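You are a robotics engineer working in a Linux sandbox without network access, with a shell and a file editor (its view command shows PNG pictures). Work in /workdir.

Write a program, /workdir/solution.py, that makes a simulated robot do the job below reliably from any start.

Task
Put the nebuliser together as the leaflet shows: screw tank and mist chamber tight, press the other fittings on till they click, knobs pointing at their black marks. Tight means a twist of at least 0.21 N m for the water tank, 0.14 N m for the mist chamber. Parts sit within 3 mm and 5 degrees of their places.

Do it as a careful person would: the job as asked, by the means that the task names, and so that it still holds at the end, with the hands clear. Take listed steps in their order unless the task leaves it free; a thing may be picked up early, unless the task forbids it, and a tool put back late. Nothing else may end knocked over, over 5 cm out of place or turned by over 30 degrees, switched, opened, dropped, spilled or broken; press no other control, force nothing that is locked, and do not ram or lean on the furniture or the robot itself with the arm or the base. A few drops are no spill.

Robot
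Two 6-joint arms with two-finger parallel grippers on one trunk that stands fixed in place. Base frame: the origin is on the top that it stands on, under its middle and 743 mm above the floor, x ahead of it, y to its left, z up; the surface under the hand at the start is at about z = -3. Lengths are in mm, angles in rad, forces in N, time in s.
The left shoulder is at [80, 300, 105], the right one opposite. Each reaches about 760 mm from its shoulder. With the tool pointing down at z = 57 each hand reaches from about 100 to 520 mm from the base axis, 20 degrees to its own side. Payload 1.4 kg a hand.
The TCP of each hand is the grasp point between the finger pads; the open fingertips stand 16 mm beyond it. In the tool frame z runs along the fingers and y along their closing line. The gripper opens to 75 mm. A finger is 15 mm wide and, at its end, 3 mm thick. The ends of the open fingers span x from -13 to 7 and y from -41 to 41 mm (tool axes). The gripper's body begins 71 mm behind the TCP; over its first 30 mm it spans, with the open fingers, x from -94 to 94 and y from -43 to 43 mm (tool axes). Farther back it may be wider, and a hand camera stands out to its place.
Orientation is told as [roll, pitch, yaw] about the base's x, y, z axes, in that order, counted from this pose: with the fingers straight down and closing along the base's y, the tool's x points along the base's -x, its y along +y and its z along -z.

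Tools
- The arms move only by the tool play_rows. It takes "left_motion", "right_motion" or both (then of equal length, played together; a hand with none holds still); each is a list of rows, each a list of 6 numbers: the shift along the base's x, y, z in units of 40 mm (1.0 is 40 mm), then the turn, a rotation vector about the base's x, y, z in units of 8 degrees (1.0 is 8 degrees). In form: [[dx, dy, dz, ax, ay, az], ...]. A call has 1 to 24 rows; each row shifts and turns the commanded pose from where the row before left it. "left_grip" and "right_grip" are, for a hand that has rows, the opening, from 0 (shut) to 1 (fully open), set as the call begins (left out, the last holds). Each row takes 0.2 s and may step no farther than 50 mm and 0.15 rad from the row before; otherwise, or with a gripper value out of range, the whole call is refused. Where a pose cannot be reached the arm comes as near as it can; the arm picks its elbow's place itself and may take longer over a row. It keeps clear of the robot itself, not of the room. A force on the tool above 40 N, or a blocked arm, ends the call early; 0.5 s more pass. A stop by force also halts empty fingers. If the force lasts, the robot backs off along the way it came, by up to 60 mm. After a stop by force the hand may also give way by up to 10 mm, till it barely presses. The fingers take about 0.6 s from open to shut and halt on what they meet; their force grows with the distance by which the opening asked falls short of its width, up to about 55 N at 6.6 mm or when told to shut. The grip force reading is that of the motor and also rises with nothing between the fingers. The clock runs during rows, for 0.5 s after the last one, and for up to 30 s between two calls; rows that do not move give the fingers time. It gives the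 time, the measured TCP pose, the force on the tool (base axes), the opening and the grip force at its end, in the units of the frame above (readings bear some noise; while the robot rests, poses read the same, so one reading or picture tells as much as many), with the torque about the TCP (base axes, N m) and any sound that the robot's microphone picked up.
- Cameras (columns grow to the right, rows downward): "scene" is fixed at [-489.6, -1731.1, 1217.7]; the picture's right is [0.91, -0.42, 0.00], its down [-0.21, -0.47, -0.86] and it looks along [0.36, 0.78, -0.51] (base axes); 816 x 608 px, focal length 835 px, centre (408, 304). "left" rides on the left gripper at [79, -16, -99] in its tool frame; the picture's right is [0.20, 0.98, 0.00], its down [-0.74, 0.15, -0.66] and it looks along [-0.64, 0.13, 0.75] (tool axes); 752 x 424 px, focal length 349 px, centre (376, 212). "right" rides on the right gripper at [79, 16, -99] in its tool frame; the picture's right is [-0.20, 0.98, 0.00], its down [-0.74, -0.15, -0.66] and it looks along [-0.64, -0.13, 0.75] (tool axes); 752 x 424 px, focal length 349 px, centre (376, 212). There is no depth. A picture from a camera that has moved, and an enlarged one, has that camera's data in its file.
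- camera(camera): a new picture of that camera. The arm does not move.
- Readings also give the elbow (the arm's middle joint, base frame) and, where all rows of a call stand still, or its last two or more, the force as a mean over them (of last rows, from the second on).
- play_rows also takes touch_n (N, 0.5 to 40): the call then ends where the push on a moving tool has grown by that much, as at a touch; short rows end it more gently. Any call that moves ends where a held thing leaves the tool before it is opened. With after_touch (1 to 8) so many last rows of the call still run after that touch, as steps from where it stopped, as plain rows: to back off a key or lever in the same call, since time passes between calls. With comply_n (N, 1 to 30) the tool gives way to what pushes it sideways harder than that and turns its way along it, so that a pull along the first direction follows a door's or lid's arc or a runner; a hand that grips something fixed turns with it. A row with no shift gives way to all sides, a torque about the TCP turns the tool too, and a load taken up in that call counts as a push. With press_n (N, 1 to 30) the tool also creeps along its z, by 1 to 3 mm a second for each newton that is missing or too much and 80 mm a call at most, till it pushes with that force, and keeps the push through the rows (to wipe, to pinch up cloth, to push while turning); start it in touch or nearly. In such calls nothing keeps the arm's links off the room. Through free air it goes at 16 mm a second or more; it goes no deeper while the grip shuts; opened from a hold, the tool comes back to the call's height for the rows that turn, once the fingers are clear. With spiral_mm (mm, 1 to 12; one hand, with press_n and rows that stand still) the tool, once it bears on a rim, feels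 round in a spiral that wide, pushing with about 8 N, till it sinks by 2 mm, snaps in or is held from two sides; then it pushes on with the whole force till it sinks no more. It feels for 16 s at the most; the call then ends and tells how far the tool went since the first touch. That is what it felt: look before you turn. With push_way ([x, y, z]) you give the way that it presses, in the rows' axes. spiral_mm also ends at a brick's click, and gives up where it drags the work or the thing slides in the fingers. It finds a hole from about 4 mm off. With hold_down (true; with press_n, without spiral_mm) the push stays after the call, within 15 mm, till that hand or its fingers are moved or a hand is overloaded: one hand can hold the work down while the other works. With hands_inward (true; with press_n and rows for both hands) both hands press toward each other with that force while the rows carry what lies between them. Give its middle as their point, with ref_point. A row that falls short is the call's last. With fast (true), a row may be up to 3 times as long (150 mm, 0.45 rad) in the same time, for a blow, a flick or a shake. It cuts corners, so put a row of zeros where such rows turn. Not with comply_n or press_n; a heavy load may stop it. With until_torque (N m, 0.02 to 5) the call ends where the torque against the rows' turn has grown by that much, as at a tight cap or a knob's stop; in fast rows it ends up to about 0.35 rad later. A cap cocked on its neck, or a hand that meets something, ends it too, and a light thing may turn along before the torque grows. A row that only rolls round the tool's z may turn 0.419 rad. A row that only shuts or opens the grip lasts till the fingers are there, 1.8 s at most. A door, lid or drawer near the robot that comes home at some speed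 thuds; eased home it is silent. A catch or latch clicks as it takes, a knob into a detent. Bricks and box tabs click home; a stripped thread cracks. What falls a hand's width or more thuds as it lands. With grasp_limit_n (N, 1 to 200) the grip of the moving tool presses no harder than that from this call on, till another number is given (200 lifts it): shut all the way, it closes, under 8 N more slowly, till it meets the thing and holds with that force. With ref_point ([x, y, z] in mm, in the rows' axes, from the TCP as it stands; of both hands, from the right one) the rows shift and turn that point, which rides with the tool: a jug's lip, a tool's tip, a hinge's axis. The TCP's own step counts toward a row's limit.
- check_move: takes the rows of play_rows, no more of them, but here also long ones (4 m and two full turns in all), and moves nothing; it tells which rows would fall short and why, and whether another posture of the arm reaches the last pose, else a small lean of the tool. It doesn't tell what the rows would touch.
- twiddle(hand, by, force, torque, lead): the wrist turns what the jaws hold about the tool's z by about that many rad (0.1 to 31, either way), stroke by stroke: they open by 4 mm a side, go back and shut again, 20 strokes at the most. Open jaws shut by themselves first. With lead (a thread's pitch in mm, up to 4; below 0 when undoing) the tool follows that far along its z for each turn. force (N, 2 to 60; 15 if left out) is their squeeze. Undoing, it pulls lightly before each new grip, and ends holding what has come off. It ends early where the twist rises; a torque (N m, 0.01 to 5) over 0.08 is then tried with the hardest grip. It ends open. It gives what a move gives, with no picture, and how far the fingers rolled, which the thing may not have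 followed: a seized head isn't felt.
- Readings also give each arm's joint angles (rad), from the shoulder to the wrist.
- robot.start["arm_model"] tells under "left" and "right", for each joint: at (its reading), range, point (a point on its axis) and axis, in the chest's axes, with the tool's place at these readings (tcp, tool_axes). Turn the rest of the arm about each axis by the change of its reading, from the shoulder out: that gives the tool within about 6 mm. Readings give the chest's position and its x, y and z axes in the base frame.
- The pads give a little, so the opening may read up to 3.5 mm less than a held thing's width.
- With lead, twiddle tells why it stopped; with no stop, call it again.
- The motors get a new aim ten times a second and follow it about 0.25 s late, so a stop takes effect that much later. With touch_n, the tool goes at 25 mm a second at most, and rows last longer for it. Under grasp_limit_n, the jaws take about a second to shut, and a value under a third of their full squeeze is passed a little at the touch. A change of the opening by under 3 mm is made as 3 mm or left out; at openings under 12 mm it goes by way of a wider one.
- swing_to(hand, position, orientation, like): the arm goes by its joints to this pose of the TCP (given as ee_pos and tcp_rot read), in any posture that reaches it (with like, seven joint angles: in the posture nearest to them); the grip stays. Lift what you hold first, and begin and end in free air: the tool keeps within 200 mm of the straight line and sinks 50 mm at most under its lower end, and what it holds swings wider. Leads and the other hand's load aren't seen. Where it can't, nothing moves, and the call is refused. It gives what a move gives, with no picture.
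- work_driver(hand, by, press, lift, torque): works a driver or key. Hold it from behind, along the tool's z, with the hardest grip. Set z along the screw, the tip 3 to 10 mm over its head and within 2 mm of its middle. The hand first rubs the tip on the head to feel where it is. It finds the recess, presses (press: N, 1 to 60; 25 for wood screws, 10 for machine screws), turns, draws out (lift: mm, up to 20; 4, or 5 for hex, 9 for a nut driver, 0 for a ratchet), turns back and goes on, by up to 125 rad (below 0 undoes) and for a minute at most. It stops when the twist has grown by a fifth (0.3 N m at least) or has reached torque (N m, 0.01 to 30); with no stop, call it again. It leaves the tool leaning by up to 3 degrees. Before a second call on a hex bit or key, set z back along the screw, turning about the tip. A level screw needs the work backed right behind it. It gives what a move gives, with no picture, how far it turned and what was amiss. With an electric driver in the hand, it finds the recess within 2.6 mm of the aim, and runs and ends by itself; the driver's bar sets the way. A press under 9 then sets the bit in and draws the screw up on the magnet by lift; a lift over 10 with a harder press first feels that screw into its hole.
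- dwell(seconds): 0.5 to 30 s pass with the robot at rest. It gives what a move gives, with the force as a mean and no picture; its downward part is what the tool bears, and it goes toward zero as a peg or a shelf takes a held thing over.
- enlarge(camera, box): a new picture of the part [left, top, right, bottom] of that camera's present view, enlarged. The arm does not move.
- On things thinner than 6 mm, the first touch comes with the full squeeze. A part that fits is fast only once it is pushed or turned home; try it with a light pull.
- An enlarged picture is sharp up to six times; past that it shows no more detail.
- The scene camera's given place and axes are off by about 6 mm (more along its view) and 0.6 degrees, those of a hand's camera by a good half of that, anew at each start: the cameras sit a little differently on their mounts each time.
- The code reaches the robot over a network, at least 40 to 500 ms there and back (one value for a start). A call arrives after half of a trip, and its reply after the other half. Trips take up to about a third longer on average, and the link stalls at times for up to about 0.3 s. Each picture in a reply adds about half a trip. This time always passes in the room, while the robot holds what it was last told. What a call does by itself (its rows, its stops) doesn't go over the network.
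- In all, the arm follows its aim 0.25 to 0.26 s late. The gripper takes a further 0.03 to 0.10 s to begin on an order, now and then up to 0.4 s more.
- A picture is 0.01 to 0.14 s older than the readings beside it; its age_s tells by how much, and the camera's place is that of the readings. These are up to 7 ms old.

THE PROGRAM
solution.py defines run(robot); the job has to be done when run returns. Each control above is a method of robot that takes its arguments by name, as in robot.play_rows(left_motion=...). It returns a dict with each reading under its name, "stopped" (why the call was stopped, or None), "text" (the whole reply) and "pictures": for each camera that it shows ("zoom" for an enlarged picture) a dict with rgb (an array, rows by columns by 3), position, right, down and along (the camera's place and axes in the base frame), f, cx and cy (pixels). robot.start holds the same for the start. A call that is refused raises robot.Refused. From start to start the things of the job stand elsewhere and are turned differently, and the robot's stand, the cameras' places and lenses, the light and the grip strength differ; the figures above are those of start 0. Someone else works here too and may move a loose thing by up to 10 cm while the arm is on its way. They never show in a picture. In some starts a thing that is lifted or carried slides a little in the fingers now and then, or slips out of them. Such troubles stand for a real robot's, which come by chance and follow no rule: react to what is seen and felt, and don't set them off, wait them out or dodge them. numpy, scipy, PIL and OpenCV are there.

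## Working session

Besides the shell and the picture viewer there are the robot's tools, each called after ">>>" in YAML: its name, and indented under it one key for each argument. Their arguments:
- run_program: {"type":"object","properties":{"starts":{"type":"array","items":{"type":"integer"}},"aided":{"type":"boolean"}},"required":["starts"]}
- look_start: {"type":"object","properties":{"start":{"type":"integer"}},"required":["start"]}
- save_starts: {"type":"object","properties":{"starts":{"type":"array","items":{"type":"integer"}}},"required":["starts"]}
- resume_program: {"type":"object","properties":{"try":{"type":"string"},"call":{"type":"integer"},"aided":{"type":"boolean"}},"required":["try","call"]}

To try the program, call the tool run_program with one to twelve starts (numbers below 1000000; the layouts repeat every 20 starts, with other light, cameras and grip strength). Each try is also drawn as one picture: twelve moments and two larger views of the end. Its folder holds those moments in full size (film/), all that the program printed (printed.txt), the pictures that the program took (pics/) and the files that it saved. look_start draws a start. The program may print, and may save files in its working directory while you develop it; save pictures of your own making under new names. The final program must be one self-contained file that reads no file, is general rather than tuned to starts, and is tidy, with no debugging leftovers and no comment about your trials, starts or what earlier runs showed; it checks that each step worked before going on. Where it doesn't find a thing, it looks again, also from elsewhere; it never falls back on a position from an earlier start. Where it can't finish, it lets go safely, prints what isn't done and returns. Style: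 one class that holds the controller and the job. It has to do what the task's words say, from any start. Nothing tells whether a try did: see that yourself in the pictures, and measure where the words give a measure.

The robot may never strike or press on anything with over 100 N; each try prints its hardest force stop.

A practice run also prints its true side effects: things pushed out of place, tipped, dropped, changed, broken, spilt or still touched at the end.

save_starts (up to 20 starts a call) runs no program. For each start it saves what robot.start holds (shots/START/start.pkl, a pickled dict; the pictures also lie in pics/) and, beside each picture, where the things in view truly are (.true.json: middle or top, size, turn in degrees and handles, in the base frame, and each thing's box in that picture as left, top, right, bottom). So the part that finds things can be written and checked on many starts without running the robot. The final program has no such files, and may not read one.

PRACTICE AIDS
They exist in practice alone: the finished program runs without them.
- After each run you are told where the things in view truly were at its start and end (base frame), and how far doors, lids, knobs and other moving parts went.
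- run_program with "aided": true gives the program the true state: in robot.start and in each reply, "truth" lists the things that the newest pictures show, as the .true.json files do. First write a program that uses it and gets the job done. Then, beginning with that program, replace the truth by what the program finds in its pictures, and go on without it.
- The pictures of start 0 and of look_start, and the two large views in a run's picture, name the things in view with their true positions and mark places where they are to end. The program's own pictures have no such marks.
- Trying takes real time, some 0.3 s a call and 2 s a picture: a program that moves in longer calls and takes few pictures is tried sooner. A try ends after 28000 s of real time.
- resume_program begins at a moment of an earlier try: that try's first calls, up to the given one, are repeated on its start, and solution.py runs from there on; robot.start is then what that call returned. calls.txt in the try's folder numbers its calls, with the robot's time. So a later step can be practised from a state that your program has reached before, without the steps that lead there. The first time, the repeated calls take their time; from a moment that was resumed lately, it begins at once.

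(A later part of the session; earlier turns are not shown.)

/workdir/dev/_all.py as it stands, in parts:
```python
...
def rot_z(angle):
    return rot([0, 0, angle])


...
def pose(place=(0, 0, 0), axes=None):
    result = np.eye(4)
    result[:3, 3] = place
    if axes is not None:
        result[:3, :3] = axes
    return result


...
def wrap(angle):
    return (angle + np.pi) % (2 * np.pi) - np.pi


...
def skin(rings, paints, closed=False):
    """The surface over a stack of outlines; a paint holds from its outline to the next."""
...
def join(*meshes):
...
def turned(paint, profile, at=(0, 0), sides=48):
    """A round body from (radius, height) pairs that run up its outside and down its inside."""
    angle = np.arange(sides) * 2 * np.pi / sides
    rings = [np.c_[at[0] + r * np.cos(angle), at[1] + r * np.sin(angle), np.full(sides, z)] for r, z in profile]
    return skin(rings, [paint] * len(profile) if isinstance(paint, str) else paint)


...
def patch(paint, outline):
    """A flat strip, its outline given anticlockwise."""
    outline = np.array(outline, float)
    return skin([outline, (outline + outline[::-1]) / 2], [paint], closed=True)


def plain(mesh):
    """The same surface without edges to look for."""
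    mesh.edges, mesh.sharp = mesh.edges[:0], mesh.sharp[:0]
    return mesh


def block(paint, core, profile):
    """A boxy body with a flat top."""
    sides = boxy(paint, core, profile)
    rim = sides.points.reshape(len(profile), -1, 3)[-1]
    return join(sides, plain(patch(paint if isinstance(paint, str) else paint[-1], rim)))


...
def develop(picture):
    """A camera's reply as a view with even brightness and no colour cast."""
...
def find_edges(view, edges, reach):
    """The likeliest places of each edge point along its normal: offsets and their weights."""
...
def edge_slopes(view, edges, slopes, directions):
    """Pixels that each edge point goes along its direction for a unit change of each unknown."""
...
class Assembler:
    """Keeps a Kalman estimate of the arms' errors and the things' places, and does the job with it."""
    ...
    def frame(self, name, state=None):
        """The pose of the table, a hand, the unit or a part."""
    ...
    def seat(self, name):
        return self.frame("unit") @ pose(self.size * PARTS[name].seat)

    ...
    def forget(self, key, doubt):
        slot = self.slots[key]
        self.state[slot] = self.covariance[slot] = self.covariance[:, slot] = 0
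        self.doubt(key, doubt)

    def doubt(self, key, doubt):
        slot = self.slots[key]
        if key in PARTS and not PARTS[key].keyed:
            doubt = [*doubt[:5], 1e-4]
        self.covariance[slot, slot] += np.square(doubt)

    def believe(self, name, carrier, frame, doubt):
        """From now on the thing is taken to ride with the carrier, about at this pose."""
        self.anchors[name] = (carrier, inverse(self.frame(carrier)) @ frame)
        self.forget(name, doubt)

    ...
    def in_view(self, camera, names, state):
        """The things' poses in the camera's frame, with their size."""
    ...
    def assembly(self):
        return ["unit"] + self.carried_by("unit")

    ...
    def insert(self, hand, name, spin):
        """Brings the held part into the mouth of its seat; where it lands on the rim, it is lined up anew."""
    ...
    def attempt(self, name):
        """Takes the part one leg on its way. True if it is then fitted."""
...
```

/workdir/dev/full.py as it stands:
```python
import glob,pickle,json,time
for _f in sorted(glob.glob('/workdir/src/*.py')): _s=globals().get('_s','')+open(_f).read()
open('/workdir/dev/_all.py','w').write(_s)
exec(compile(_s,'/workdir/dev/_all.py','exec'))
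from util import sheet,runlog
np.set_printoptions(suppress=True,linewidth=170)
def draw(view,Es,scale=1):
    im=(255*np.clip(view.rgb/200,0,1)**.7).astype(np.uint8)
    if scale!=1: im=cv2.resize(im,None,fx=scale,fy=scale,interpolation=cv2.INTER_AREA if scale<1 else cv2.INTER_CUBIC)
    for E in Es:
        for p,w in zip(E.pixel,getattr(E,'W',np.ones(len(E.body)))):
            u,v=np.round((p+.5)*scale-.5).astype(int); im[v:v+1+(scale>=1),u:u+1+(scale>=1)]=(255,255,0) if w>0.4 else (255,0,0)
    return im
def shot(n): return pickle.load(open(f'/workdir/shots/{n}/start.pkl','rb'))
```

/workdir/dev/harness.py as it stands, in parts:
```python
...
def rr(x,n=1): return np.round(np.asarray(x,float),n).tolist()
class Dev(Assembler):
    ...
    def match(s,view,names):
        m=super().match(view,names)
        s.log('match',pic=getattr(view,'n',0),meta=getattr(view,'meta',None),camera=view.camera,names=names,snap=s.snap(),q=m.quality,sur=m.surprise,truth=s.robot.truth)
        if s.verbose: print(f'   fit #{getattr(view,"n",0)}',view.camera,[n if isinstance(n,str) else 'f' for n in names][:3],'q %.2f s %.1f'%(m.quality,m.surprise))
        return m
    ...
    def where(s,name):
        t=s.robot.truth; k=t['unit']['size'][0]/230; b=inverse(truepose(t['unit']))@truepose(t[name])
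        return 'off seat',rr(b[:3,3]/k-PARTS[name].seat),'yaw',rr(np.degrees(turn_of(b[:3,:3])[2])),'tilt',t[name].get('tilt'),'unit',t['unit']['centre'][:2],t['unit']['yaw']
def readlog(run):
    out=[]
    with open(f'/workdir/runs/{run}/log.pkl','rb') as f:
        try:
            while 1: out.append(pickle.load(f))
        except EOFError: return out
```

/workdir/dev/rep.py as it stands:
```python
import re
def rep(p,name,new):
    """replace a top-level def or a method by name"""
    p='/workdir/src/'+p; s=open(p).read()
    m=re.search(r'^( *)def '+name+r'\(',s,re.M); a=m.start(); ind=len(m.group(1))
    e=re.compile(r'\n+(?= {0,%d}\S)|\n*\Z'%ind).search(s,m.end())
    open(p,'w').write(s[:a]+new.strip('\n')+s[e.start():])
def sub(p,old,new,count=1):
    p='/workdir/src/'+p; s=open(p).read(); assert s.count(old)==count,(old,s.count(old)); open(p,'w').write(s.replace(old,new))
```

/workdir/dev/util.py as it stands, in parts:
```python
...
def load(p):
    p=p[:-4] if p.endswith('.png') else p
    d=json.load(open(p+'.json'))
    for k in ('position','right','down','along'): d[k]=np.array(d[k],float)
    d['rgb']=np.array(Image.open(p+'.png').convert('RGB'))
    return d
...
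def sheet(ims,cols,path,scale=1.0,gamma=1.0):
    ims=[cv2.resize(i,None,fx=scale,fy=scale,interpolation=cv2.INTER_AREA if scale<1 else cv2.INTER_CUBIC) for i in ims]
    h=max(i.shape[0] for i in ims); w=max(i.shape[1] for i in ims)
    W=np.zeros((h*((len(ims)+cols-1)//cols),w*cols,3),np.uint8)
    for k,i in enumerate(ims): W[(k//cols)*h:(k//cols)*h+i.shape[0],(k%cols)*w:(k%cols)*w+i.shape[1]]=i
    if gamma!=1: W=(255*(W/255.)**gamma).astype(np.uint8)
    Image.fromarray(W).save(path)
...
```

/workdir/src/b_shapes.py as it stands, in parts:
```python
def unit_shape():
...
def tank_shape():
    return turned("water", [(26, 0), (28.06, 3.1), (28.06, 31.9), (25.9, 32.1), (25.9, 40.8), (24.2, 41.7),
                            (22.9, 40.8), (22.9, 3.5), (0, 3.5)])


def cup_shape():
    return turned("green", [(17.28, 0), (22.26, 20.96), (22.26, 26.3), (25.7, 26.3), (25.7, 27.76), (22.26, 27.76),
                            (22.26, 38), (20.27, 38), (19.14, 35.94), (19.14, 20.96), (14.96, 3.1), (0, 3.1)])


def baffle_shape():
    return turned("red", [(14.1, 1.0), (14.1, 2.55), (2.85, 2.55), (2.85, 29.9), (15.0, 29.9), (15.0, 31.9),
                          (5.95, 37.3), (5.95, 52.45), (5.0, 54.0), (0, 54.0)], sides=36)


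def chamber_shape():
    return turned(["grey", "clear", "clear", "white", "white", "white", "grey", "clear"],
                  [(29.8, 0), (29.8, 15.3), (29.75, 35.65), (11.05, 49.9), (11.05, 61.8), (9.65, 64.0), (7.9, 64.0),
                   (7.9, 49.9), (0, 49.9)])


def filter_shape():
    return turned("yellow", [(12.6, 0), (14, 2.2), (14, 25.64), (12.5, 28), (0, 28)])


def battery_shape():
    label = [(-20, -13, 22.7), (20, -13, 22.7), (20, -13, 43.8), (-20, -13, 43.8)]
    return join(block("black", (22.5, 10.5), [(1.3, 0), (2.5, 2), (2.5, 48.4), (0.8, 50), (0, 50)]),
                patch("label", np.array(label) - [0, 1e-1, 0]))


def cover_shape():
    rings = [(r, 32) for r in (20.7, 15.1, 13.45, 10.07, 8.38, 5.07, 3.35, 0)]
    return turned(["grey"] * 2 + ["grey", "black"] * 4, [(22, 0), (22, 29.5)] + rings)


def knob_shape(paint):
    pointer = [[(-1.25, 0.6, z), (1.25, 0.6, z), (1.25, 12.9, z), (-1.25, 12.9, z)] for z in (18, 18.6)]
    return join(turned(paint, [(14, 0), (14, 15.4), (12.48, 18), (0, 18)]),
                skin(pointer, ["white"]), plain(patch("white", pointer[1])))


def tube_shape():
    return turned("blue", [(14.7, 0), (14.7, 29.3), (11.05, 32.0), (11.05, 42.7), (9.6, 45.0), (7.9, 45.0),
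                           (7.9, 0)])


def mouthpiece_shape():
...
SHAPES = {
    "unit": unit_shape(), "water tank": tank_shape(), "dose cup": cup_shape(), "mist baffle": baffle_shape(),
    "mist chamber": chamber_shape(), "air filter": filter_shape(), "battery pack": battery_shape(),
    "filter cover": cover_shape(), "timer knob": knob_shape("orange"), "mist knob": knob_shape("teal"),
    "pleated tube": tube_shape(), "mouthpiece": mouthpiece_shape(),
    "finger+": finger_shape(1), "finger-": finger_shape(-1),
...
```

```bash
cd /workdir && cat > dev/q.sh <<'EOF'
#!/bin/bash
# q.sh RUN CALL [lines]: the log with fits from an attempt on
sed -n "/^== attempt.*@$2 /,\$p" /workdir/runs/$1/printed.txt | grep -v -e '^     turn' -e 'torque grew' | sed "s/, / /g; s/'water tank' 'dose cup'/+/; s/^ *//" | cut -c1-${W:-130} | head -${3:-30}
EOF
chmod +x dev/q.sh; dev/q.sh 030_start1 288 42 | tail -26; echo; dev/q.sh 030_start8 339 45 | tail -30
```

```text
fit #316 right ['battery pack'] q 0.68 s 0.1
fit #316 right ['unit' +] q 0.74 s 0.5
ALIGN battery pack err [-0.1 2.4 -1.3 0.4 1 0.1] off seat [0.6 -1.9 23.6] yaw -0.0 tilt 1
down 2.0 [0.6 2.0 11.6] F [4.6 4.7 2.2] Tz 0.0 w 51.5
press 8.0 [0.6 1.1 4.6] F [1.3 2.4 7.3] Tz -0.11 w 51.5
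press 14.0 [0.6 0.4 0.7] F [-3.5 -3.1 9.7] Tz -0.07 w 51.5
#320 None ['heard: snap']
press 19.0 [0.3 -0.3 -3.8] F [-3.0 -2.9 16.8] Tz -0.06 w 51.5
fit #324 right ['unit' +] q 0.74 s 0.7
fit #324 right ['unit' +] q 0.74 s 0.6
fit #324 right ['battery pack'] q 0.59 s 4.4
fit #324 right ['battery pack'] q 0.65 s 1.1
END battery pack False off seat [0.5 0.0 0.5] yaw -0.0 tilt 1 unit [281.0 46.0] -3.0 | seen [-0.3 3.1 -0.8] [0.4 1.1 1.1]
== attempt battery pack @324 t=722.7
fit #328 left ['battery pack'] q 0.54 s 1.8
fit #328 left ['battery pack'] q 0.56 s 1.1
plan battery pack left cost 0.58 tilt 15.0 w 27.1  0.1 s
fit #330 left ['battery pack'] q 0.42 s 4.1
fit #330 left ['battery pack'] q 0.43 s 3.4
press 8.0 [-1.0 2.1 -1.4] F [-0.3 -0.1 7.5] Tz 0.09 w 26.6
press 14.0 [-1.3 2.1 -1.6] F [-0.2 0.0 13.8] Tz 0.06 w 26.6
press 19.0 [-1.0 2.5 -1.9] F [-3.2 0.9 16.2] Tz 0.04 w 26.6
press 24.0 [-1.7 2.1 -1.9] F [-2.9 1.6 20.0] Tz 0.05 w 26.6
press 28.0 [-3.2 3.5 -5.1] F [-2.2 0.5 23.6] Tz 0.04 w 26.6
press 32.0 [-3.2 4.3 -7.7] F [-3.2 1.0 28.7] Tz 0.07 w 26.6
fit #342 left ['unit' +] q 0.78 s 1.8

fit #371 right ['battery pack'] q 0.72 s 0.5
fit #371 right ['battery pack'] q 0.70 s 0.2
fit #371 right ['unit' +] q 0.80 s 0.5
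ALIGN battery pack err [1.2 2.0 -1.0 0.4 1 -0.1] off seat [-1.9 1.2 22.9] yaw 0.0 tilt 1
down 2.0 [-4.9 1.3 15.9] F [3.5 6.2 4.6] Tz -0.06 w 25.8
in 5.0 [-5.7 2.4 14.2] F [-1.4 -3.0 2.9] Tz -0.02 w 25.8
in 9.0 [-6.0 3.7 13.1] F [0.4 0.5 9.5] Tz 0.0 w 25.8
press 8.0 [-5.8 4.1 13.3] F [0.3 -1.2 8.9] Tz 0.01 w 25.8
press 14.0 [-7.6 4.3 11.3] F [-0.2 -0.3 13.0] Tz 0.04 w 25.8
press 19.0 [-8.8 5.3 9.7] F [-1.6 -3.7 16.2] Tz 0.02 w 25.8
press 24.0 [-9.1 6.7 5.3] F [1.9 1.6 22.7] Tz 0.05 w 25.8
press 28.0 [-9.1 7.4 -1.9] F [-1.0 -0.6 25.6] Tz -0.02 w 25.8
press 32.0 [-2.1 6.9 -16.0] F [0.4 -1.3 26.0] Tz 0.02 w 25.8
fit #384 right ['unit' +] q 0.68 s 0.9
fit #384 right ['unit' +] q 0.69 s 0.8
fit #384 right ['battery pack'] q 0.32 s 1.4
fit #384 right ['battery pack'] q 0.33 s 5.9
END battery pack False off seat [0.6 0.0 8.0] yaw -1.0 tilt 25 unit [323.0 79.0] 70.0 | seen [0.0 0.0 0.0] [0.0 0.0 -0.0]
== attempt battery pack @384 t=813.8
fit #388 left ['battery pack'] q 0.09 s 3.0
fit #388 left ['battery pack'] q 0.33 s 5.2
fit #390 left ['battery pack'] q 0.23 s 6.2
fit #390 left ['battery pack'] q 0.28 s 3.1
Traceback (most recent call last):
File "solution.py" line 5 in run
try: A.assemble()
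~~~~~~~~~~^^
File "/workdir/dev/_all.py" line 1421 in assemble
self.fit_part(to_do[0])
~~~~~~~~~~~~~^^^^^^^^^^
```

```bash
cd /workdir/dev && cat > see.py <<'EOF'
from harness import *
from util import load
import sys
def findrun(r):
    if '_' not in r and '.' in r: r='%03d_start%s'%(int(r.split('.')[0]),r.split('.')[1])
    return os.path.basename(sorted(glob.glob(f'/workdir/runs/{r}' if '_' in r else f'/workdir/runs/{int(r):03d}_*'))[0])
_J={}
def viewof(run,e):
    if run not in _J: _J[run]=[(f,json.load(open(f))) for f in sorted(glob.glob(f'/workdir/runs/{run}/pics/*.json'),key=lambda f:int(os.path.basename(f).split('_')[0])) if 'true' not in f]
    m=e['meta']; c=[f for f,j in _J[run] if abs(j['f']-m['f'])<1e-3 and all(np.allclose(j[k],m[k],atol=1e-3,rtol=0) for k in('position','along','cx','cy'))]
    c2=[f for f in c if dict(_J[run])[f].get('age_s')==m.get('age_s')]
    v=develop(load((c2 or c)[0][:-5])); v.camera=e['camera']; return v
def restore(e):
    A=Assembler.__new__(Assembler); A.__dict__.update(copy.deepcopy(e['snap'])); return A
if __name__=='__main__':
    ims=[]
    if sys.argv[2]=='list':
        L=readlog(findrun(sys.argv[1])); lo,hi=(int(a) for a in sys.argv[3:5]) if len(sys.argv)>3 else (0,1e9)
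        print('; '.join(f"{e['pic']} {str(e['names'][0])[-7:]}{'+' if len(e['names'])>1 else ''} {e['q']:.2f}/{e['sur']:.1f}" for e in L if e['kind']=='match' and lo<=e['pic']<=hi)); sys.exit()
    for a in sys.argv[1:]:
        if a is sys.argv[1] or '.' in a or '_' in a: run=findrun(a); L=readlog(run); continue
        n=int(a); es=[e for e in L if e['kind']=='match' and e['pic']==n]; Es=[]
        v=viewof(run,[e for e in L if e['kind']=='pic' and e['n']==n][0])
        for e in {str(e['names']):e for e in sorted(es,key=lambda e:e['q'])}.values():
            A=restore(e); m=A.match(v,e['names']); Es.append(m.edges); print(n,e['names'][0],rr([m.quality,m.surprise],2),end='; ')
        ims.append(draw(v,Es,float(os.environ.get('K',0.8))))
    sheet(ims,int(os.environ.get('C',3 if len(ims)>4 else 2)) if len(ims)>1 else 1,'../pics/a.png'); print('drawn')
EOF
python see.py 30.1 316 324 30.8 371 384
```

```text
316 battery pack [0.68, 0.12]; 316 unit [0.74, 0.5]; 324 battery pack [0.65, 1.09]; 324 unit [0.74, 0.65]; 371 battery pack [0.72, 0.55]; 371 unit [0.8, 0.52]; 384 battery pack [0.33, 5.93]; 384 unit [0.69, 0.76]; drawn
```

View /workdir/pics/a.png

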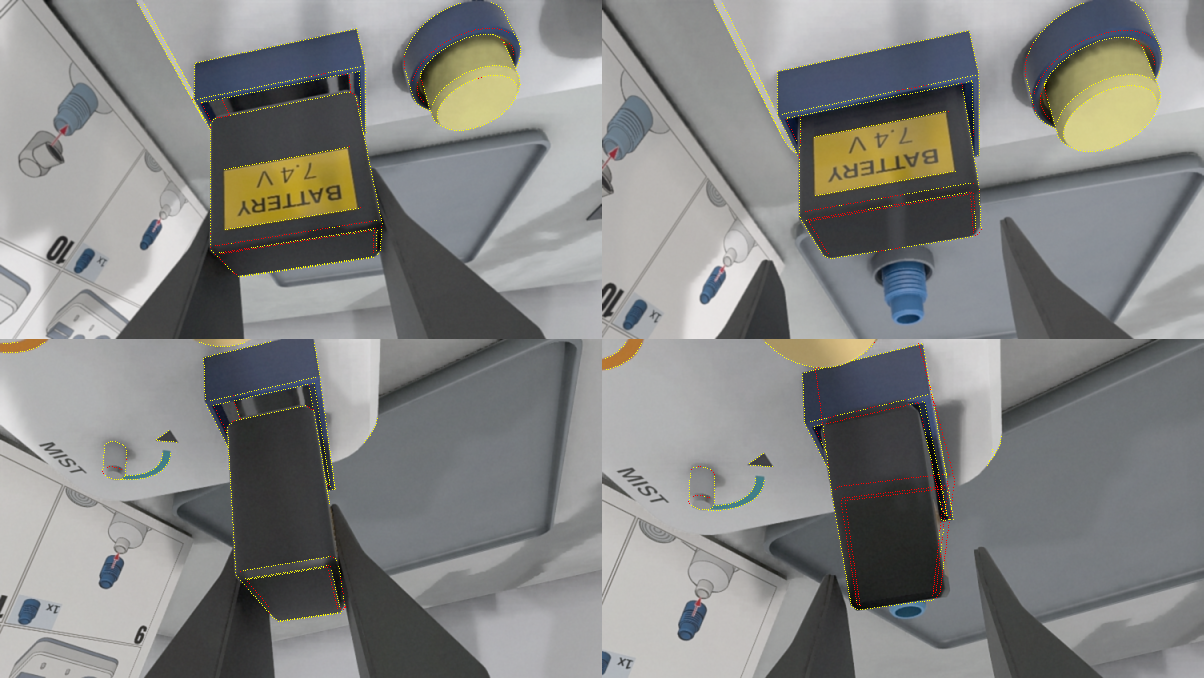

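```bash
cd /workdir && cat dev/calib.py; sed -n 60,145p src/a_geometry.py; grep -h ALIGN runs/030_*/printed.txt | sed 's/, / /g' | awk '{print $2$3,$5,$6,$7,$10}' | tr -d '[]' | sort -s -k1,1 | awk '{if($1!=p){printf "\n%s:",$1;p=$1}; printf " (%s %s %s%s)",$2,$3,$4,($5=="off"?"":" y"$5)}'
```

```text
# refine the float literals of one shape function against many pictures
from util import runlog,sheet,pickle
import core,re,sys
from core import *
from t_unit import setup
FN={'unit':'unit_shape()','water tank':'tank_shape()','dose cup':'cup_shape()','mist baffle':'baffle_shape()','mist chamber':'chamber_shape()','air filter':'filter_shape()','battery pack':'battery_shape()','filter cover':'cover_shape()','mist knob':'knob_shape("teal")','timer knob':'knob_shape("orange")','pleated tube':'tube_shape()','mouthpiece':'mouthpiece_shape()','finger+':'finger_shape(1)','finger-':'finger_shape(-1)'}
LV=[2,2,1]
class Par:
    def __init__(s,name):
        s.all=open('/workdir/src/b_shapes.py').read(); f=FN[name].split('(')[0]
        s.a=s.all.index('def '+f); s.b=s.all.index('\n\n\n',s.a); s.src=s.all[s.a:s.b]
        s.m=list(re.finditer(r'\d+\.\d+',s.src)); s.key=lambda m:(m.group(),s.src[:m.start()].rstrip('-')[-1]=='(')
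        s.keys=list(dict.fromkeys(map(s.key,s.m))); s.p0=np.array([float(k[0]) for k in s.keys])
    def text(s,p,fmt=repr):
        return re.sub(r'\d+\.\d+',lambda m:fmt(float(p[s.keys.index(s.key(m))])),s.src)
    def mesh(s,p,name):
        g=dict(vars(core)); exec(s.text(p),g); return eval(FN[name],g)
    def save(s,p): open('/workdir/src/b_shapes.py','w').write(s.all[:s.a]+s.text(p,lambda v:repr(round(v,2)))+s.all[s.b:])
def calibrate(names,views,iters=5,tight={},sig=0.7):
    # views: dicts v,meshes,fn,x,x0,info,idx(list of mesh indices for names),wanted
    P=Par(names[0]); p=P.p0.copy(); pin=np.diag([1/tight.get(k[0],sig)**2 for k in P.keys])
    for it in range(iters):
        M=[P.mesh(p,n) for n in names]; dV=[np.array([(P.mesh(p+1e-3*e,n).points-m.points)/1e-3 for e in np.eye(len(p))]) for n,m in zip(names,M)]
        H=pin.copy(); g=pin@(P.p0-p); st=[]
        for V in views:
            for i,m in zip(V['idx'],M):
                if i is not None: V['meshes'][i]=m
            V['x'],E=refine(V['v'],V['meshes'],V['fn'],V['x'],V['x0'],V['info'],V['wanted'],(LV[min(it,len(LV)-1)],)); V['E']=E
            if E is None: continue
            v=shrunk(V['v'],LV[min(it,len(LV)-1)]); x,y,z=E.point.T; n=E.normal
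            pull=np.c_[n,-(n[:,0]*x+n[:,1]*y)/z]*(v.f/z)[:,None]; Jp=np.zeros((len(z),len(p)))
            for i,d in zip(V['idx'],dV):
                if i is None: continue
                o=E.body==i; D=E.share[o]*d[:,E.ends[o,0]]+(1-E.share[o])*d[:,E.ends[o,1]]
                Jp[o]=np.einsum('pnk,nk->np',D,pull[o]@E.F[i][:3,:3])
            W=E.W/1.5**2; A=np.linalg.inv(V['info']+E.H); B=Jp.T@(E.J*W[:,None])
            H+=Jp.T@(Jp*W[:,None])-B@A@B.T; g+=Jp.T@(W*E.res)
            o=np.isin(E.body,[i for i in V['idx'] if i is not None])
            if o.any(): st.append((E.W[o].mean(),np.sqrt((E.W*E.res**2)[o].sum()/(1e-9+E.W[o].sum()))))
        p=p+np.linalg.solve(H,g)
        if it in(2,iters-1): print(names[0],it,len(st),np.mean(st,0).round(3))
    return P,p
if __name__=='__main__':
    views=[]
    for run in ('006_start2','006_start9'):
        L=runlog(run); X=pickle.load(open(f'fit_{run}_unit.pkl','rb'))
        for i,x in X.items():
            v,meshes,fn,s=setup(L[i],'unit')
            views.append(dict(v=v,meshes=meshes,fn=fn,x=x,x0=x*0,info=np.diag(1/np.array([10]*3+[.05]*3+[3]*3+[.005]*3)**2),idx=[0],wanted=[0,1,2][:len(meshes)]))
    P,p=calibrate(['unit'],views,7)
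    print(P.text(p,lambda v:'%.2f'%v)); P.save(p)
    SHAPES['unit']=P.mesh(p,'unit')
    hv=[V for V in views if len(V['meshes'])>1]
    for V in hv: V['idx']=[1,2]
    P,p=calibrate(['finger+','finger-'],hv,7,sig=1.5)
    print(P.text(p,lambda v:'%.2f'%v)); P.save(p)
    print(np.array([V['x'][6:9] for V in hv[::5]]).round(1).tolist())


def spread(counts):
    """For groups of the given sizes: each member's group and its rank in it."""
    group = np.repeat(np.arange(len(counts)), counts)
    return group, np.arange(len(group)) - (np.cumsum(counts) - counts)[group]


# ---------------------------------------------------------------- shapes

PAINTS = {
    "ground": (95, 95, 99), "white": (150, 150, 150), "grey": (105, 107, 112), "steel": (75, 76, 79),
    "black": (26, 26, 27), "finger": (38, 38, 38), "clear": (112, 114, 120), "navy": (24, 34, 64),
    "water": (58, 82, 118), "green": (30, 84, 46), "red": (112, 24, 26), "blue": (30, 62, 114),
    "yellow": (140, 116, 50), "orange": (145, 72, 20), "teal": (26, 88, 98), "label": (96, 70, 14),
}
PAINT = {name: index for index, name in enumerate(PAINTS)}


def skin(rings, paints, closed=False):
    """The surface over a stack of outlines; a paint holds from its outline to the next."""
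    rings = np.array(rings, float)
    count, size = rings.shape[:2]
    here = np.arange(count * size).reshape(count, size)
    ahead = np.roll(here, -1, axis=1)
    points = rings.reshape(-1, 3)
    faces = np.stack([here[:-1], ahead[:-1], ahead[1:], here[1:]], -1).reshape(-1, 4)
    corner = points[faces]
    normals = unit_length(np.cross(corner[:, 2] - corner[:, 0], corner[:, 3] - corner[:, 1]))
    paint = np.repeat([PAINT[name] for name in paints[:count - 1]], size)
    face = here[:-1]
    around = np.stack([here, ahead, np.vstack([face[:1], face]), np.vstack([face, face[-1:]])], -1)
    along = np.stack([face, here[1:], face, np.roll(face, 1, axis=1)], -1)
    edges = np.vstack([around[:count - closed].reshape(-1, 4), along.reshape(-1, 4)])
    real = norm(normals, axis=1) > 0.5
    edges = edges[(norm(points[edges[:, 0]] - points[edges[:, 1]], axis=1) > 1e-6) & real[edges[:, 2:]].all(1)]
    one, other = edges[:, 2], edges[:, 3]
    sharp = (one == other) | (paint[one] != paint[other]) | ((normals[one] * normals[other]).sum(1) < 0.85)
    return SimpleNamespace(points=points, faces=faces, normals=normals, paint=paint, edges=edges, sharp=sharp)


def join(*meshes):
    first_point = np.cumsum([0] + [len(mesh.points) for mesh in meshes])
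    first_face = np.cumsum([0] + [len(mesh.faces) for mesh in meshes])
    whole = SimpleNamespace(**{key: np.concatenate([getattr(mesh, key) for mesh in meshes])
                               for key in ("points", "normals", "paint", "sharp")})
    whole.faces = np.vstack([mesh.faces + p for mesh, p in zip(meshes, first_point)])
    whole.edges = np.vstack([mesh.edges + [p, p, f, f] for mesh, p, f in zip(meshes, first_point, first_face)])
    return whole


def turned(paint, profile, at=(0, 0), sides=48):
    """A round body from (radius, height) pairs that run up its outside and down its inside."""
    angle = np.arange(sides) * 2 * np.pi / sides
    rings = [np.c_[at[0] + r * np.cos(angle), at[1] + r * np.sin(angle), np.full(sides, z)] for r, z in profile]
    return skin(rings, [paint] * len(profile) if isinstance(paint, str) else paint)


def boxy(paint, core, profile, at=(0, 0), steps=7):
    """A profile led round a rectangle of half sides `core`; one step gives square corners."""
    arc = np.linspace(0, np.pi / 2, steps)
    quarter = np.c_[np.cos(arc), np.sin(arc)] if steps > 1 else np.ones((1, 2))
    signs = np.repeat([(1, 1), (-1, 1), (-1, -1), (1, -1)], steps, axis=0)
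    outward = signs * np.vstack([quarter, quarter[::-1]] * 2)
    rings = [np.c_[at + signs * core + r * outward, np.full(len(signs), z)] for r, z in profile]
    return skin(rings, [paint] * len(profile) if isinstance(paint, str) else paint)


def patch(paint, outline):
    """A flat strip, its outline given anticlockwise."""
    outline = np.array(outline, float)
    return skin([outline, (outline + outline[::-1]) / 2], [paint], closed=True)


def plain(mesh):
    """The same surface without edges to look for."""
    mesh.edges, mesh.sharp = mesh.edges[:0], mesh.sharp[:0]
    return mesh


def block(paint, core, profile):
    """A boxy body with a flat top."""
    sides = boxy(paint, core, profile)
    rim = sides.points.reshape(len(profile), -1, 3)[-1]
    return join(sides, plain(patch(paint if isinstance(paint, str) else paint[-1], rim)))


airfilter: (-0.2 -0.1 0.3) (-0.3 -0.6 0.7) (-0.9 -1.0 1.7) (0.8 0.2 0.5) (-1.1 0.0 0.5) (-0.3 -1.3 0.7) (-0.3 -0.2 0.1)
batterypack: (0.2 1.6 -1.1 y-0.1) (-0.1 2.4 -1.3 y0.1) (0.9 1.1 -0.4 y-0.0) (2.8 1.6 -0.7 y0.0) (2.6 2.4 -0.2 y-0.9) (2.4 2.1 -0.2 y0.0) (2.4 2.2 0.0 y-0.1) (-0.4 1.4 -0.2 y-0.0) (1.4 0.7 -1.1 y-0.9) (1.2 2.0 -1.0 y-0.1)
dosecup: (1.4 -1.4 -1.9) (-2.1 0.2 1.6) (-0.2 -0.3 0.6) (-1.4 2.3 2.3) (-1.1 1.2 0.5) (0.4 0.9 0.3) (0.6 0.8 -0.1) (-0.2 1.9 0.0) (-0.1 -0.1 -0.4) (-1.1 0.4 0.5)
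filtercover: (-0.2 -0.3 1.0) (-0.1 -0.1 0.4) (0.1 -0.2 1.0) (-0.2 -0.1 0.1) (0.3 0.4 0.6)
mistbaffle: (-0.5 -0.8 -0.2) (-0.2 -1.5 -0.7) (0.4 -0.3 0.2) (-0.3 0.6 0.3) (0.8 0.7 -0.9) (1.0 -0.4 0.9) (0.4 0.5 0.6) (0.1 0.1 0.3) (0.4 -1.0 0.0) (0.2 -0.3 -0.3)
mistchamber: (0.3 -0.6 -0.2) (0.2 -1.5 0.2) (0.5 -0.4 0.1) (-0.4 -0.1 0.4) (0.8 0.4 0.0) (0.6 -0.5 0.4) (0.4 -0.3 0.5) (0.6 0.1 0.9) (0.9 0.2 -0.3) (0.7 -0.5 0.5) (0.6 -0.2 -0.2) (-0.6 -0.5 -0.1)
mistknob: (0.4 0.2 -0.6 y-2.0) (-0.2 0.7 -0.5 y1.0) (1.0 1.2 0.1 y-2.9) (-0.4 0.8 -1.3 y-1.4) (0.3 -0.5 -0.4 y1.2)
mouthpieceerr: (0.2 1.0 0.1) (1.3 1.7 0.3) (1.1 2.3 0.4) (1.6 0.6 0.2) (0.1 1.5 0.2)
pleatedtube: (1.9 -0.0 -0.6) (0.5 -0.5 -0.3) (0.4 -0.1 -0.1) (0.9 0.6 -0.7) (0.8 -0.1 -0.2)
timerknob: (-0.1 -1.6 1.7 y-5.4) (-0.0 -0.1 -1.2 y-2.6) (1.0 0.4 -0.6 y2.2) (-0.3 -0.3 -0.7 y2.1) (0.3 -0.4 -0.8 y-4.1)
watertank: (-0.0 0.5 0.0) (-0.2 -0.5 0.5) (-0.3 0.6 1.2) (-0.1 0.7 0.8) (1.2 -2.5 -2.5) (-0.7 0.7 1.2) (-0.6 0.7 1.3) (-0.8 0.3 0.6) (-0.7 -0.1 0.7) (-0.2 0.8 0.4)
```

```bash
cd /workdir/dev && cat > crop.py <<'EOF'
# crop.py part run... : crops of the part from the logged views, without and with the model's edges
from see import *
def crop(run,e,name,edges=True,size=300):
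    A=restore(e); v=viewof(run,e); m=A.match(v,e['names']); i=e['names'].index(name); P=m.edges.pixel[m.edges.body==i]
    if len(P)<10: return None
    c=(P.min(0)+P.max(0))/2; h=np.ptp(P,axis=0).max()*.6; k=size/(2*h)
    im=cv2.warpAffine((255*np.clip(v.rgb/200,0,1)**.6).astype(np.uint8),np.float32([[k,0,size/2-k*c[0]],[0,k,size/2-k*c[1]]]),(size,size),flags=cv2.INTER_CUBIC)
    if edges:
        for p,w in zip(P,m.edges.W[m.edges.body==i]):
            u,w_=np.round((p-c)*k+size/2).astype(int); im[w_:w_+1,u:u+1]=(0,0,255) if w>0.4 else (255,0,0)
    return im,2*h
if __name__=='__main__':
    name=[n for n in PARTS if sys.argv[1] in n][0]; ims=[]
    for r in sys.argv[2:]:
        run=findrun(r); es={e['pic']:e for e in readlog(run) if e['kind']=='match' and e['names']==[name] and e['q']>0.4}
        es=list(es.values())
        for e in [es[i] for i in eval(os.environ.get('I','(2,-1)'))]:
            c=crop(run,e,name,os.environ.get('E','1')=='1',int(os.environ.get('S',320)))
            if c: ims.append(c[0])
    sheet(ims,4,'../pics/a.png')
EOF
python crop.py timer 30.0 30.7 30.10 30.2
```

```text
(no output)
```

View /workdir/pics/a.png

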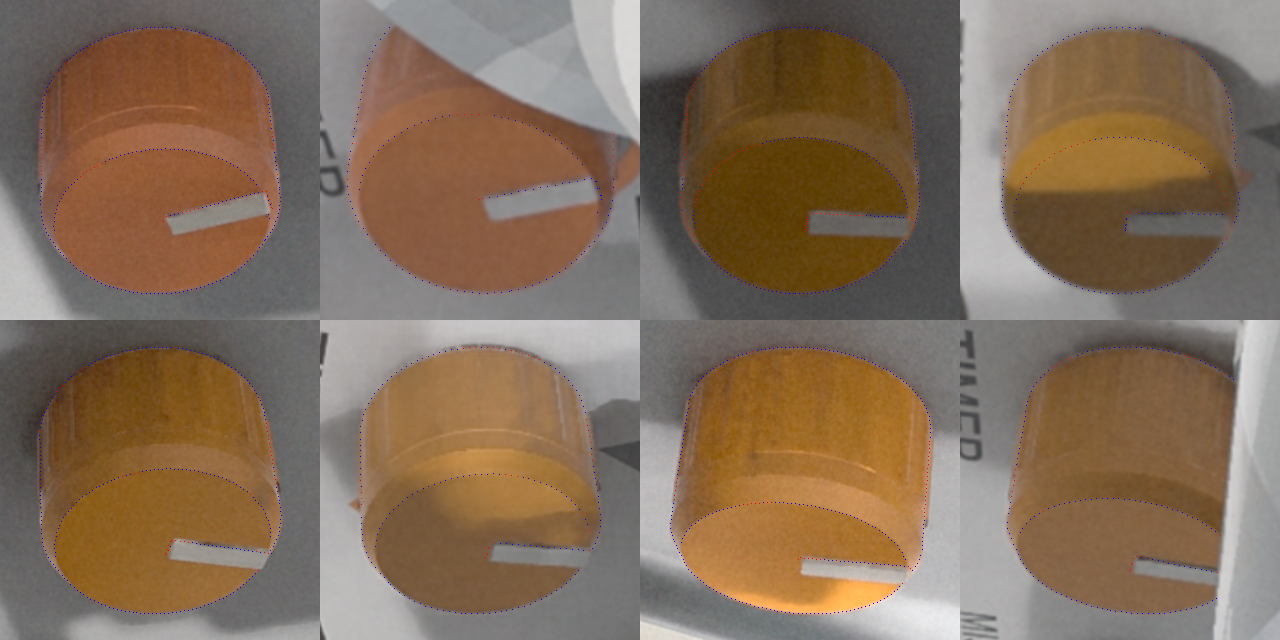

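```bash
cd /workdir/dev && mv calib.py ../old/calib_old.py && cat > calib.py <<'EOF'
# calib.py part RUNS.. [save]: refines the float literals of a shape function against logged views
from see import *
import re,full
FN={'unit':'unit_shape()','water tank':'tank_shape()','dose cup':'cup_shape()','mist baffle':'baffle_shape()','mist chamber':'chamber_shape()','air filter':'filter_shape()','battery pack':'battery_shape()','filter cover':'cover_shape()','mist knob':'knob_shape("teal")','timer knob':'knob_shape("orange")','pleated tube':'tube_shape()','mouthpiece':'mouthpiece_shape()'}
class Par:
    def __init__(s,name):
        s.all=open('/workdir/src/b_shapes.py').read(); f=FN[name].split('(')[0]
        s.a=s.all.index('def '+f); s.b=s.all.index('\n\n\n',s.a); s.src=s.all[s.a:s.b]
        s.keys=list(dict.fromkeys(re.findall(r'\d+\.\d+',s.src))); s.p0=np.array([float(k) for k in s.keys])
    def text(s,p,fmt=repr): return re.sub(r'\d+\.\d+',lambda m:fmt(float(p[s.keys.index(m.group())])),s.src)
    def mesh(s,p,name):
        g=dict(vars(full)); exec(s.text(p),g); return eval(FN[name],g)
    def save(s,p):
        a=open('/workdir/src/b_shapes.py').read(); open('/workdir/src/b_shapes.py','w').write(a.replace(s.src,s.text(p,lambda v:repr(round(v,2)))))
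yawof=lambda T:np.arctan2(T[1,0],T[0,0])
def gather(names,runs,most=60):
    views=[]
    for run in runs:
        L=readlog(run); M=[e for e in L if e['kind']=='match']
        dy=np.median([wrap(yawof(restore(e).frame('unit'))-np.radians(e['truth']['unit']['yaw'])) for e in M[12::15] if 'unit' in e['snap']['anchors']])
        es={}
        for e in M:
            if e['names'][0] in names and e['q']>0.45: es.setdefault(e['pic'],e)
        views+=[(run,e,dy) for e in es.values()]
    if len(views)>most: views=[views[i] for i in np.linspace(0,len(views)-1,most).astype(int)]
    out=[]
    for run,e,dy in views:
        A=restore(e); n=e['names'][0]; t=e['truth']; c=A.anchors[n][0]; ns=[n]
        A.forget('size',[0.002]); A.state[0]=t['unit']['size'][0]/230-1
        if n=='unit': A.doubt(n,[2,2,.02]); ns=e['names']
        else:
            if t[n]['tilt']>3: continue
            if c=='unit':
                if norm(Dev.where(SimpleNamespace(robot=SimpleNamespace(truth=t)),n)[1])>2.5: continue
                y=np.radians(t[n]['yaw']-t['unit']['yaw']); k=0.05 if PARTS[n].fit!='rest' else 1
                A.believe(n,'unit',A.seat(n)@pose(axes=rot_z(y)),[k,k,.1,.002,.002,.007]); ns=[n]+[o for o in A.assembly() if o!=n]; A.doubt('unit',[1,1,.01])
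            else:
                T=A.frame(n); T=T@pose(axes=rot_z(wrap(np.radians(t[n]['yaw'])+dy-yawof(T)))) if PARTS[n].keyed else T
                A.believe(n,c,T,[2,2,1.5,.015,.015,.008] if c in HANDS else [3,3,1.5,.004,.004,.008])
        v=viewof(run,e); v.rgb=v.rgb.astype(np.float16); out.append(SimpleNamespace(A=A,v=v,names=ns,tag=(run[4:],e['pic'],c)))
    return out
def one(V,dV):
    A=V.A; v=copy.copy(V.v); v.rgb=v.rgb.astype(np.float32); got={}; real=full.fit_edges
    def spy(view,edges_at,slopes): r=real(view,edges_at,slopes); got.update(at=edges_at,slopes=slopes,guess=r[1]); return r
    full.fit_edges=spy; m=A.match(v,V.names); full.fit_edges=real
    if m.quality<0.35: return None
    E=got['at'](got['guess'],v,3); places,weights=find_edges(v,E,5); near=weights*np.exp(-.5*(places/one.blur)**2); tot=near.sum(1)
    res=(near*places).sum(1)/(tot+1e-9); W=tot/(tot+.12); J=edge_slopes(v,E,got['slopes'],E.normal)
    x,y,z=E.point.T; n=E.normal; pull=np.c_[n,-(n[:,0]*x+n[:,1]*y)/z]*(v.f/z)[:,None]; d=dV[V.names[0]]; o=E.body==0
    Jp=np.zeros((len(z),len(d))); D=E.share[o]*d[:,E.ends[o,0]]+(1-E.share[o])*d[:,E.ends[o,1]]
    Jp[o]=np.einsum('pnk,nk->np',D,pull[o]@A.in_view(v.camera,V.names[:1],m.state)[0][:3,:3])
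    w=W/4; C=np.linalg.inv(np.eye(J.shape[1])+J.T@(J*w[:,None])); B=Jp.T@(J*w[:,None]); gx=J.T@(w*res)-got['guess']
    return Jp.T@(Jp*w[:,None])-B@C@B.T,Jp.T@(w*res)-B@C@gx,(W[o].mean(),np.sqrt((W*res**2)[o].sum()/(1e-9+W[o].sum())),m.surprise)
if __name__=='__main__':
    names=[n for n in FN if sys.argv[1] in n]; runs=[os.path.basename(d) for r in sys.argv[2:] if r!='save' for d in glob.glob(f'/workdir/runs/{int(r):03d}_*')]
    views=gather(names,runs,int(os.environ.get('N',60))); P=Par(names[0]); p=P.p0.copy(); pin=np.diag(1/np.where(P.p0<0.4,0.1,1.0)**2); its=int(os.environ.get('IT',7))
    for it in range(its):
        one.blur=max(2.5-it*.5,1); dV={}
        for n in names: SHAPES[n]=P.mesh(p,n); dV[n]=np.array([(P.mesh(p+1e-3*e,n).points-SHAPES[n].points)/1e-3 for e in np.eye(len(p))])
        R=[r for r in(one(V,dV) for V in views) if r]
        p=p+1.3*np.linalg.solve(pin+sum(r[0] for r in R),pin@(P.p0-p)+sum(r[1] for r in R))
        if it in(3,its-1): print(it,len(R),len(views),np.mean([r[2] for r in R],0).round(3))
    print(P.text(p,lambda v:'%.2f'%v))
    if 'save' in sys.argv: P.save(p)
EOF
cat > /tmp/e.py <<'EOF'
import sys; sys.path.insert(0,'/workdir/dev')
from rep import *
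rep('b_shapes.py','knob_shape','''
def knob_shape(paint):
    pointer = [[(-1.25, 0.6, z), (1.25, 0.6, z), (1.25, 12.9, z), (-1.25, 12.9, z)] for z in (18.0, 18.6)]
    return join(turned(paint, [(14.01, 0), (14.0, 15.4), (12.48, 18.0), (0, 18.0)]),
                skin(pointer, ["white"]), plain(patch("white", pointer[1])))
''')
rep('b_shapes.py','battery_shape','''
def battery_shape():
    front = -10.5 - 2.5 - 1e-1
    label = [(-20.0, front, 22.7), (20.0, front, 22.7), (20.0, front, 43.8), (-20.0, front, 43.8)]
    return join(block("black", (22.5, 10.5), [(1.3, 0), (2.5, 2.0), (2.5, 48.4), (0.8, 50.0), (0, 50.0)]),
                patch("label", label))
''')
EOF
python /tmp/e.py; (python calib.py knob 29 30 > /tmp/k.txt 2>&1 &  python calib.py battery 29 30; wait); cat /tmp/k.txt; S=400 I='(1,-1)' E=0 python crop.py battery 30.0 30.7 30.10 30.2
```

```text
3 60 60 [0.659 0.602 1.92 ]
6 60 60 [0.661 0.601 1.877]
def battery_shape():
    front = -11.33 - 1.28 - 1e-1
    label = [(-20.00, front, 23.52), (20.00, front, 23.52), (20.00, front, 44.07), (-20.00, front, 44.07)]
    return join(block("black", (23.23, 11.33), [(-0.42, 0), (1.28, 2.01), (1.28, 48.20), (0.01, 50.37), (0, 50.37)]),
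                patch("label", label))
3 59 59 [0.701 0.578 1.393]
6 59 59 [0.713 0.501 1.351]
def knob_shape(paint):
    pointer = [[(-1.37, 1.06, z), (1.37, 1.06, z), (1.37, 12.61, z), (-1.37, 12.61, z)] for z in (17.81, 17.85)]
    return join(turned(paint, [(14.08, 0), (14.10, 15.52), (12.55, 17.81), (0, 17.81)]),
                skin(pointer, ["white"]), plain(patch("white", pointer[1])))
```

View /workdir/pics/a.png

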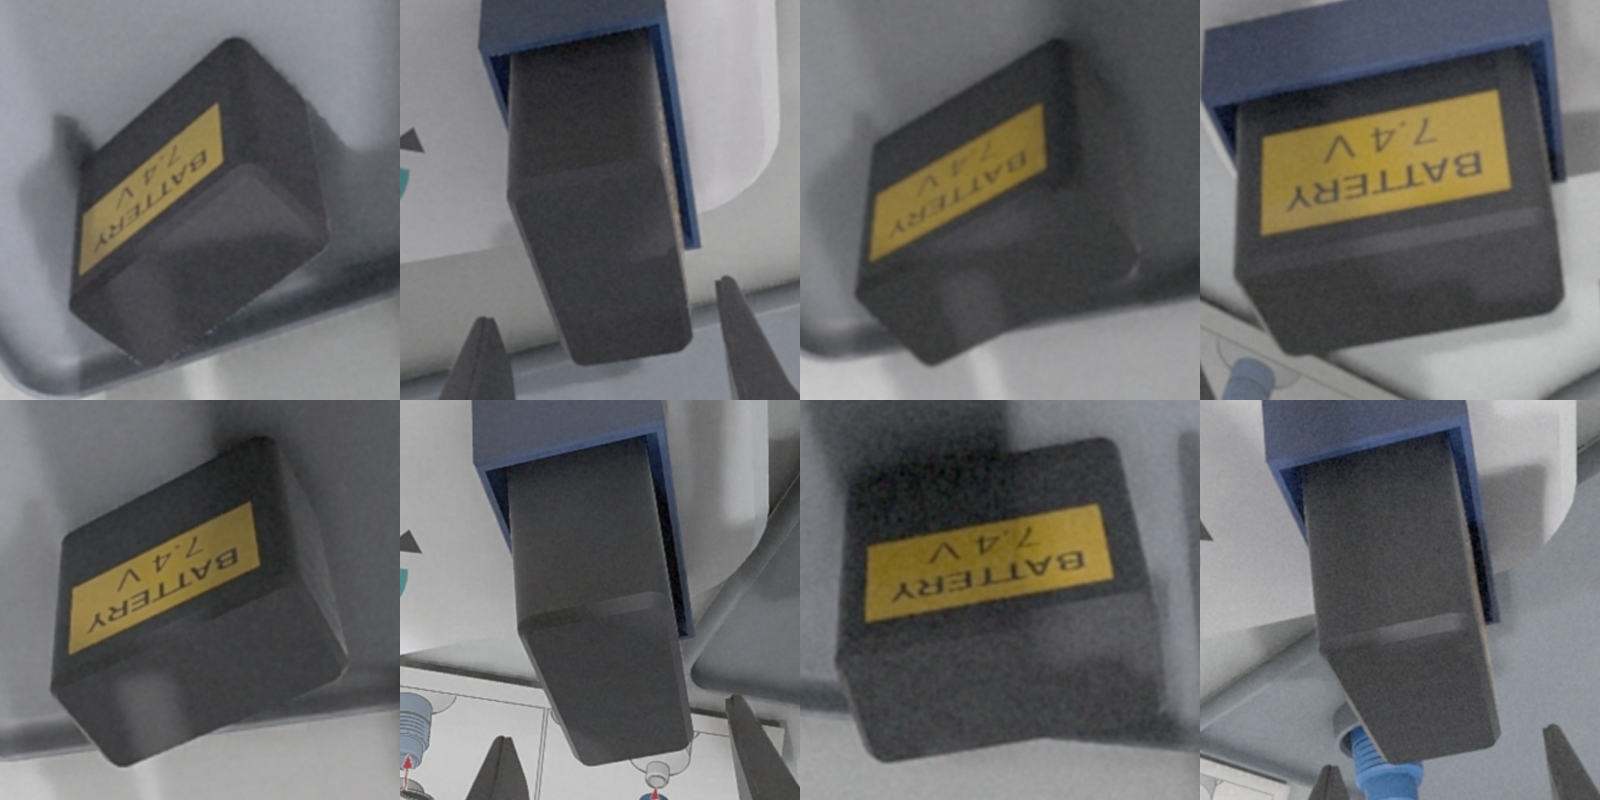

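```bash
cd /workdir/dev && cat > /tmp/e.py <<'EOF'
import sys; sys.path.insert(0,'/workdir/dev')
from rep import *
rep('b_shapes.py','knob_shape','''
def knob_shape(paint):
    pointer = [[(-1.25, 1.06, z), (1.25, 1.06, z), (1.25, 12.61, z), (-1.25, 12.61, z)] for z in (17.75, 18.1)]
    return join(turned(paint, [(14.08, 0), (14.1, 15.52), (12.55, 17.75), (0, 17.75)]),
                skin(pointer, ["white"]), plain(patch("white", pointer[1])))
''')
rep('b_shapes.py','battery_shape','''
def battery_shape():
    label = [(-20.0, -13.5, 23.0), (20.0, -13.5, 23.0), (20.0, -13.5, 43.5), (-20.0, -13.5, 43.5)]
    return join(block("black", (25 - 3.0, 13 - 3.0), [(1.3, 0), (3.0, 2.0), (3.0, 48.0), (1.5, 50.0), (0, 50.0)]),
                patch("label", label))
''')
EOF
python /tmp/e.py; (python calib.py knob 29 30 save > /tmp/k.txt 2>&1 &  python calib.py battery 29 30 save; python calib.py mouth 29 30 save; wait); cat /tmp/k.txt
cat > t_yaw.py <<'EOF'
from calib import *
names=[n for n in FN if sys.argv[1] in n]; runs=[os.path.basename(d) for r in sys.argv[2:] for d in glob.glob(f'/workdir/runs/{int(r):03d}_*')]
out={}; al=[]
for V in gather(names,runs,200):
    A=V.A; n=V.names[0]; V.v.rgb=V.v.rgb.astype(np.float32); T0=A.frame(n); U0=A.frame('unit'); A.doubt(n,[.5,.5,.5,0,0,.1]); m=A.match(V.v,V.names); A.state=m.state
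    e=np.degrees(A.state[A.slots[n]][5]); al.append(e); out.setdefault((V.tag[0],n[:5]),[]).append(f'{V.tag[2][0]}{e:.1f}')
for k,v in out.items(): print(*k,*v)
print('rms',np.sqrt(np.mean(np.square(al))))
EOF
python t_yaw.py knob 29 30
```

```text
3 58 60 [0.611 0.649 1.659]
6 58 60 [0.626 0.679 1.773]
def battery_shape():
    label = [(-20.00, -13.32, 23.23), (20.00, -13.32, 23.23), (20.00, -13.32, 44.16), (-20.00, -13.32, 44.16)]
    return join(block("black", (25 - 1.99, 13 - 1.99), [(1.17, 0), (1.99, 0.97), (1.99, 48.25), (0.41, 50.15), (0, 50.15)]),
                patch("label", label))
3 60 60 [0.724 0.508 1.396]
6 60 60 [0.724 0.507 1.396]
def mouthpiece_shape():
    angle = np.arange(24) * np.pi / 12
    spout = pose([0, 0, 23.80], rot([-0.11, 0, 0]))
    ovals = [apply(spout, np.c_[a * np.cos(angle), np.full(24, -y), b * np.sin(angle)])
             for a, b, y in ((11.02, 4.56, 8), (13.01, 4.19, 36.44), (10.84, 2.66, 36.44), (0, 0, 36.44))]
    return join(turned("white", [(14.71, 0), (14.71, 25.92), (10.67, 31.91), (0, 31.91)]),
                skin(ovals, ["white", "white", "black"]))
3 59 59 [0.715 0.497 1.355]
6 59 59 [0.714 0.499 1.316]
def knob_shape(paint):
    pointer = [[(-1.37, 1.07, z), (1.37, 1.07, z), (1.37, 12.60, z), (-1.37, 12.60, z)] for z in (17.82, 17.85)]
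    return join(turned(paint, [(14.07, 0), (14.10, 15.52), (12.55, 17.82), (0, 17.82)]),
                skin(pointer, ["white"]), plain(patch("white", pointer[1])))
start5 timer t0.7 t1.9 l0.9 l1.5 l-3.9 l1.8 l-5.3 u-3.4
start5 mist  t0.7 t1.6 r1.0 r-1.9 t-0.2 t0.3 l-1.6 l0.7 l0.5 u-0.3
start4 timer t0.3
start4 mist  t1.6
start6 timer t-0.4
start10 timer t0.5 t-0.3 t-3.1 r-1.8 r-4.8 r-4.6 u-2.4
start10 mist  t0.3 t-0.2 t0.8 r1.2 r-2.8 r-3.1 r-3.2 u-1.2
start9 timer t0.6
start9 mist  t0.7
start1 timer t0.3
start1 mist  t0.1
start2 timer t0.4 t-0.2 t1.8 l2.0 l-4.5 l-6.8 u-6.3
start2 mist  t0.9 t1.3 r0.7 r-4.6 r-4.3 r-4.9 u-1.9
start3 timer t0.9 t3.6 t-6.0 l1.8 l-6.7 t-0.0 t0.8 l0.7 l1.6 l1.7 l2.0 l1.2 u1.0
start3 mist  t3.7 t1.8 r0.3 r2.5 r2.8 r3.1 u1.3
start8 timer t0.8
start8 mist  t0.3
start0 timer t0.0 t-0.2 t1.8 r1.9 r-0.4 r-0.1 u-0.7
start0 mist  t-0.6 t-0.7 t1.5 r1.4 r-1.0 r-1.3 r-1.1 u-0.2
start7 timer t0.4 t-1.3 t-2.1 r0.4 r-4.6 r-5.2 r-5.1 r-5.1 u-0.0
start7 mist  t-1.2 t1.3 r1.5 r-0.0 r-0.0 u0.1
rms 2.458392306026034
```

```bash
cd /workdir/dev && cat > /tmp/t.py <<'EOF'
import sys; sys.path.insert(0,'/workdir/dev')
from crop import *
ims=[]
for r,i in (('30.2',-2),('30.7',-2),('30.3',2)):
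    run=findrun(r); es=list({e['pic']:e for e in readlog(run) if e['kind']=='match' and e['names']==['timer knob'] and e['q']>0.4}.values()); e=es[i]
    ims.append(crop(run,e,'timer knob',True,520)[0]); print(e['pic'],crop(run,e,'timer knob')[1],e['truth']['timer knob'],e['truth']['unit']['yaw'])
sheet(ims,3,'../pics/a.png')
EOF
python /tmp/t.py
```

```text
485 163.67526771437784 {'name': 'timer knob', 'centre': [293.0, 63.0, 77.0], 'size': [30.0, 30.0, 19.0], 'yaw': 46.0, 'tilt': 1, 'foot_top_z': [67.0, 86.0]} 48.0
459 155.05239328193298 {'name': 'timer knob', 'centre': [238.0, -29.0, 74.0], 'size': [28.0, 28.0, 18.0], 'yaw': -36.0, 'tilt': 0, 'foot_top_z': [65.0, 83.0]} -40.0
469 235.26625764389814 {'name': 'timer knob', 'centre': [187.0, -275.0, 5.0], 'size': [28.0, 28.0, 18.0], 'yaw': -80.0, 'tilt': 0, 'foot_top_z': [-4.0, 14.0]} -161.0
```

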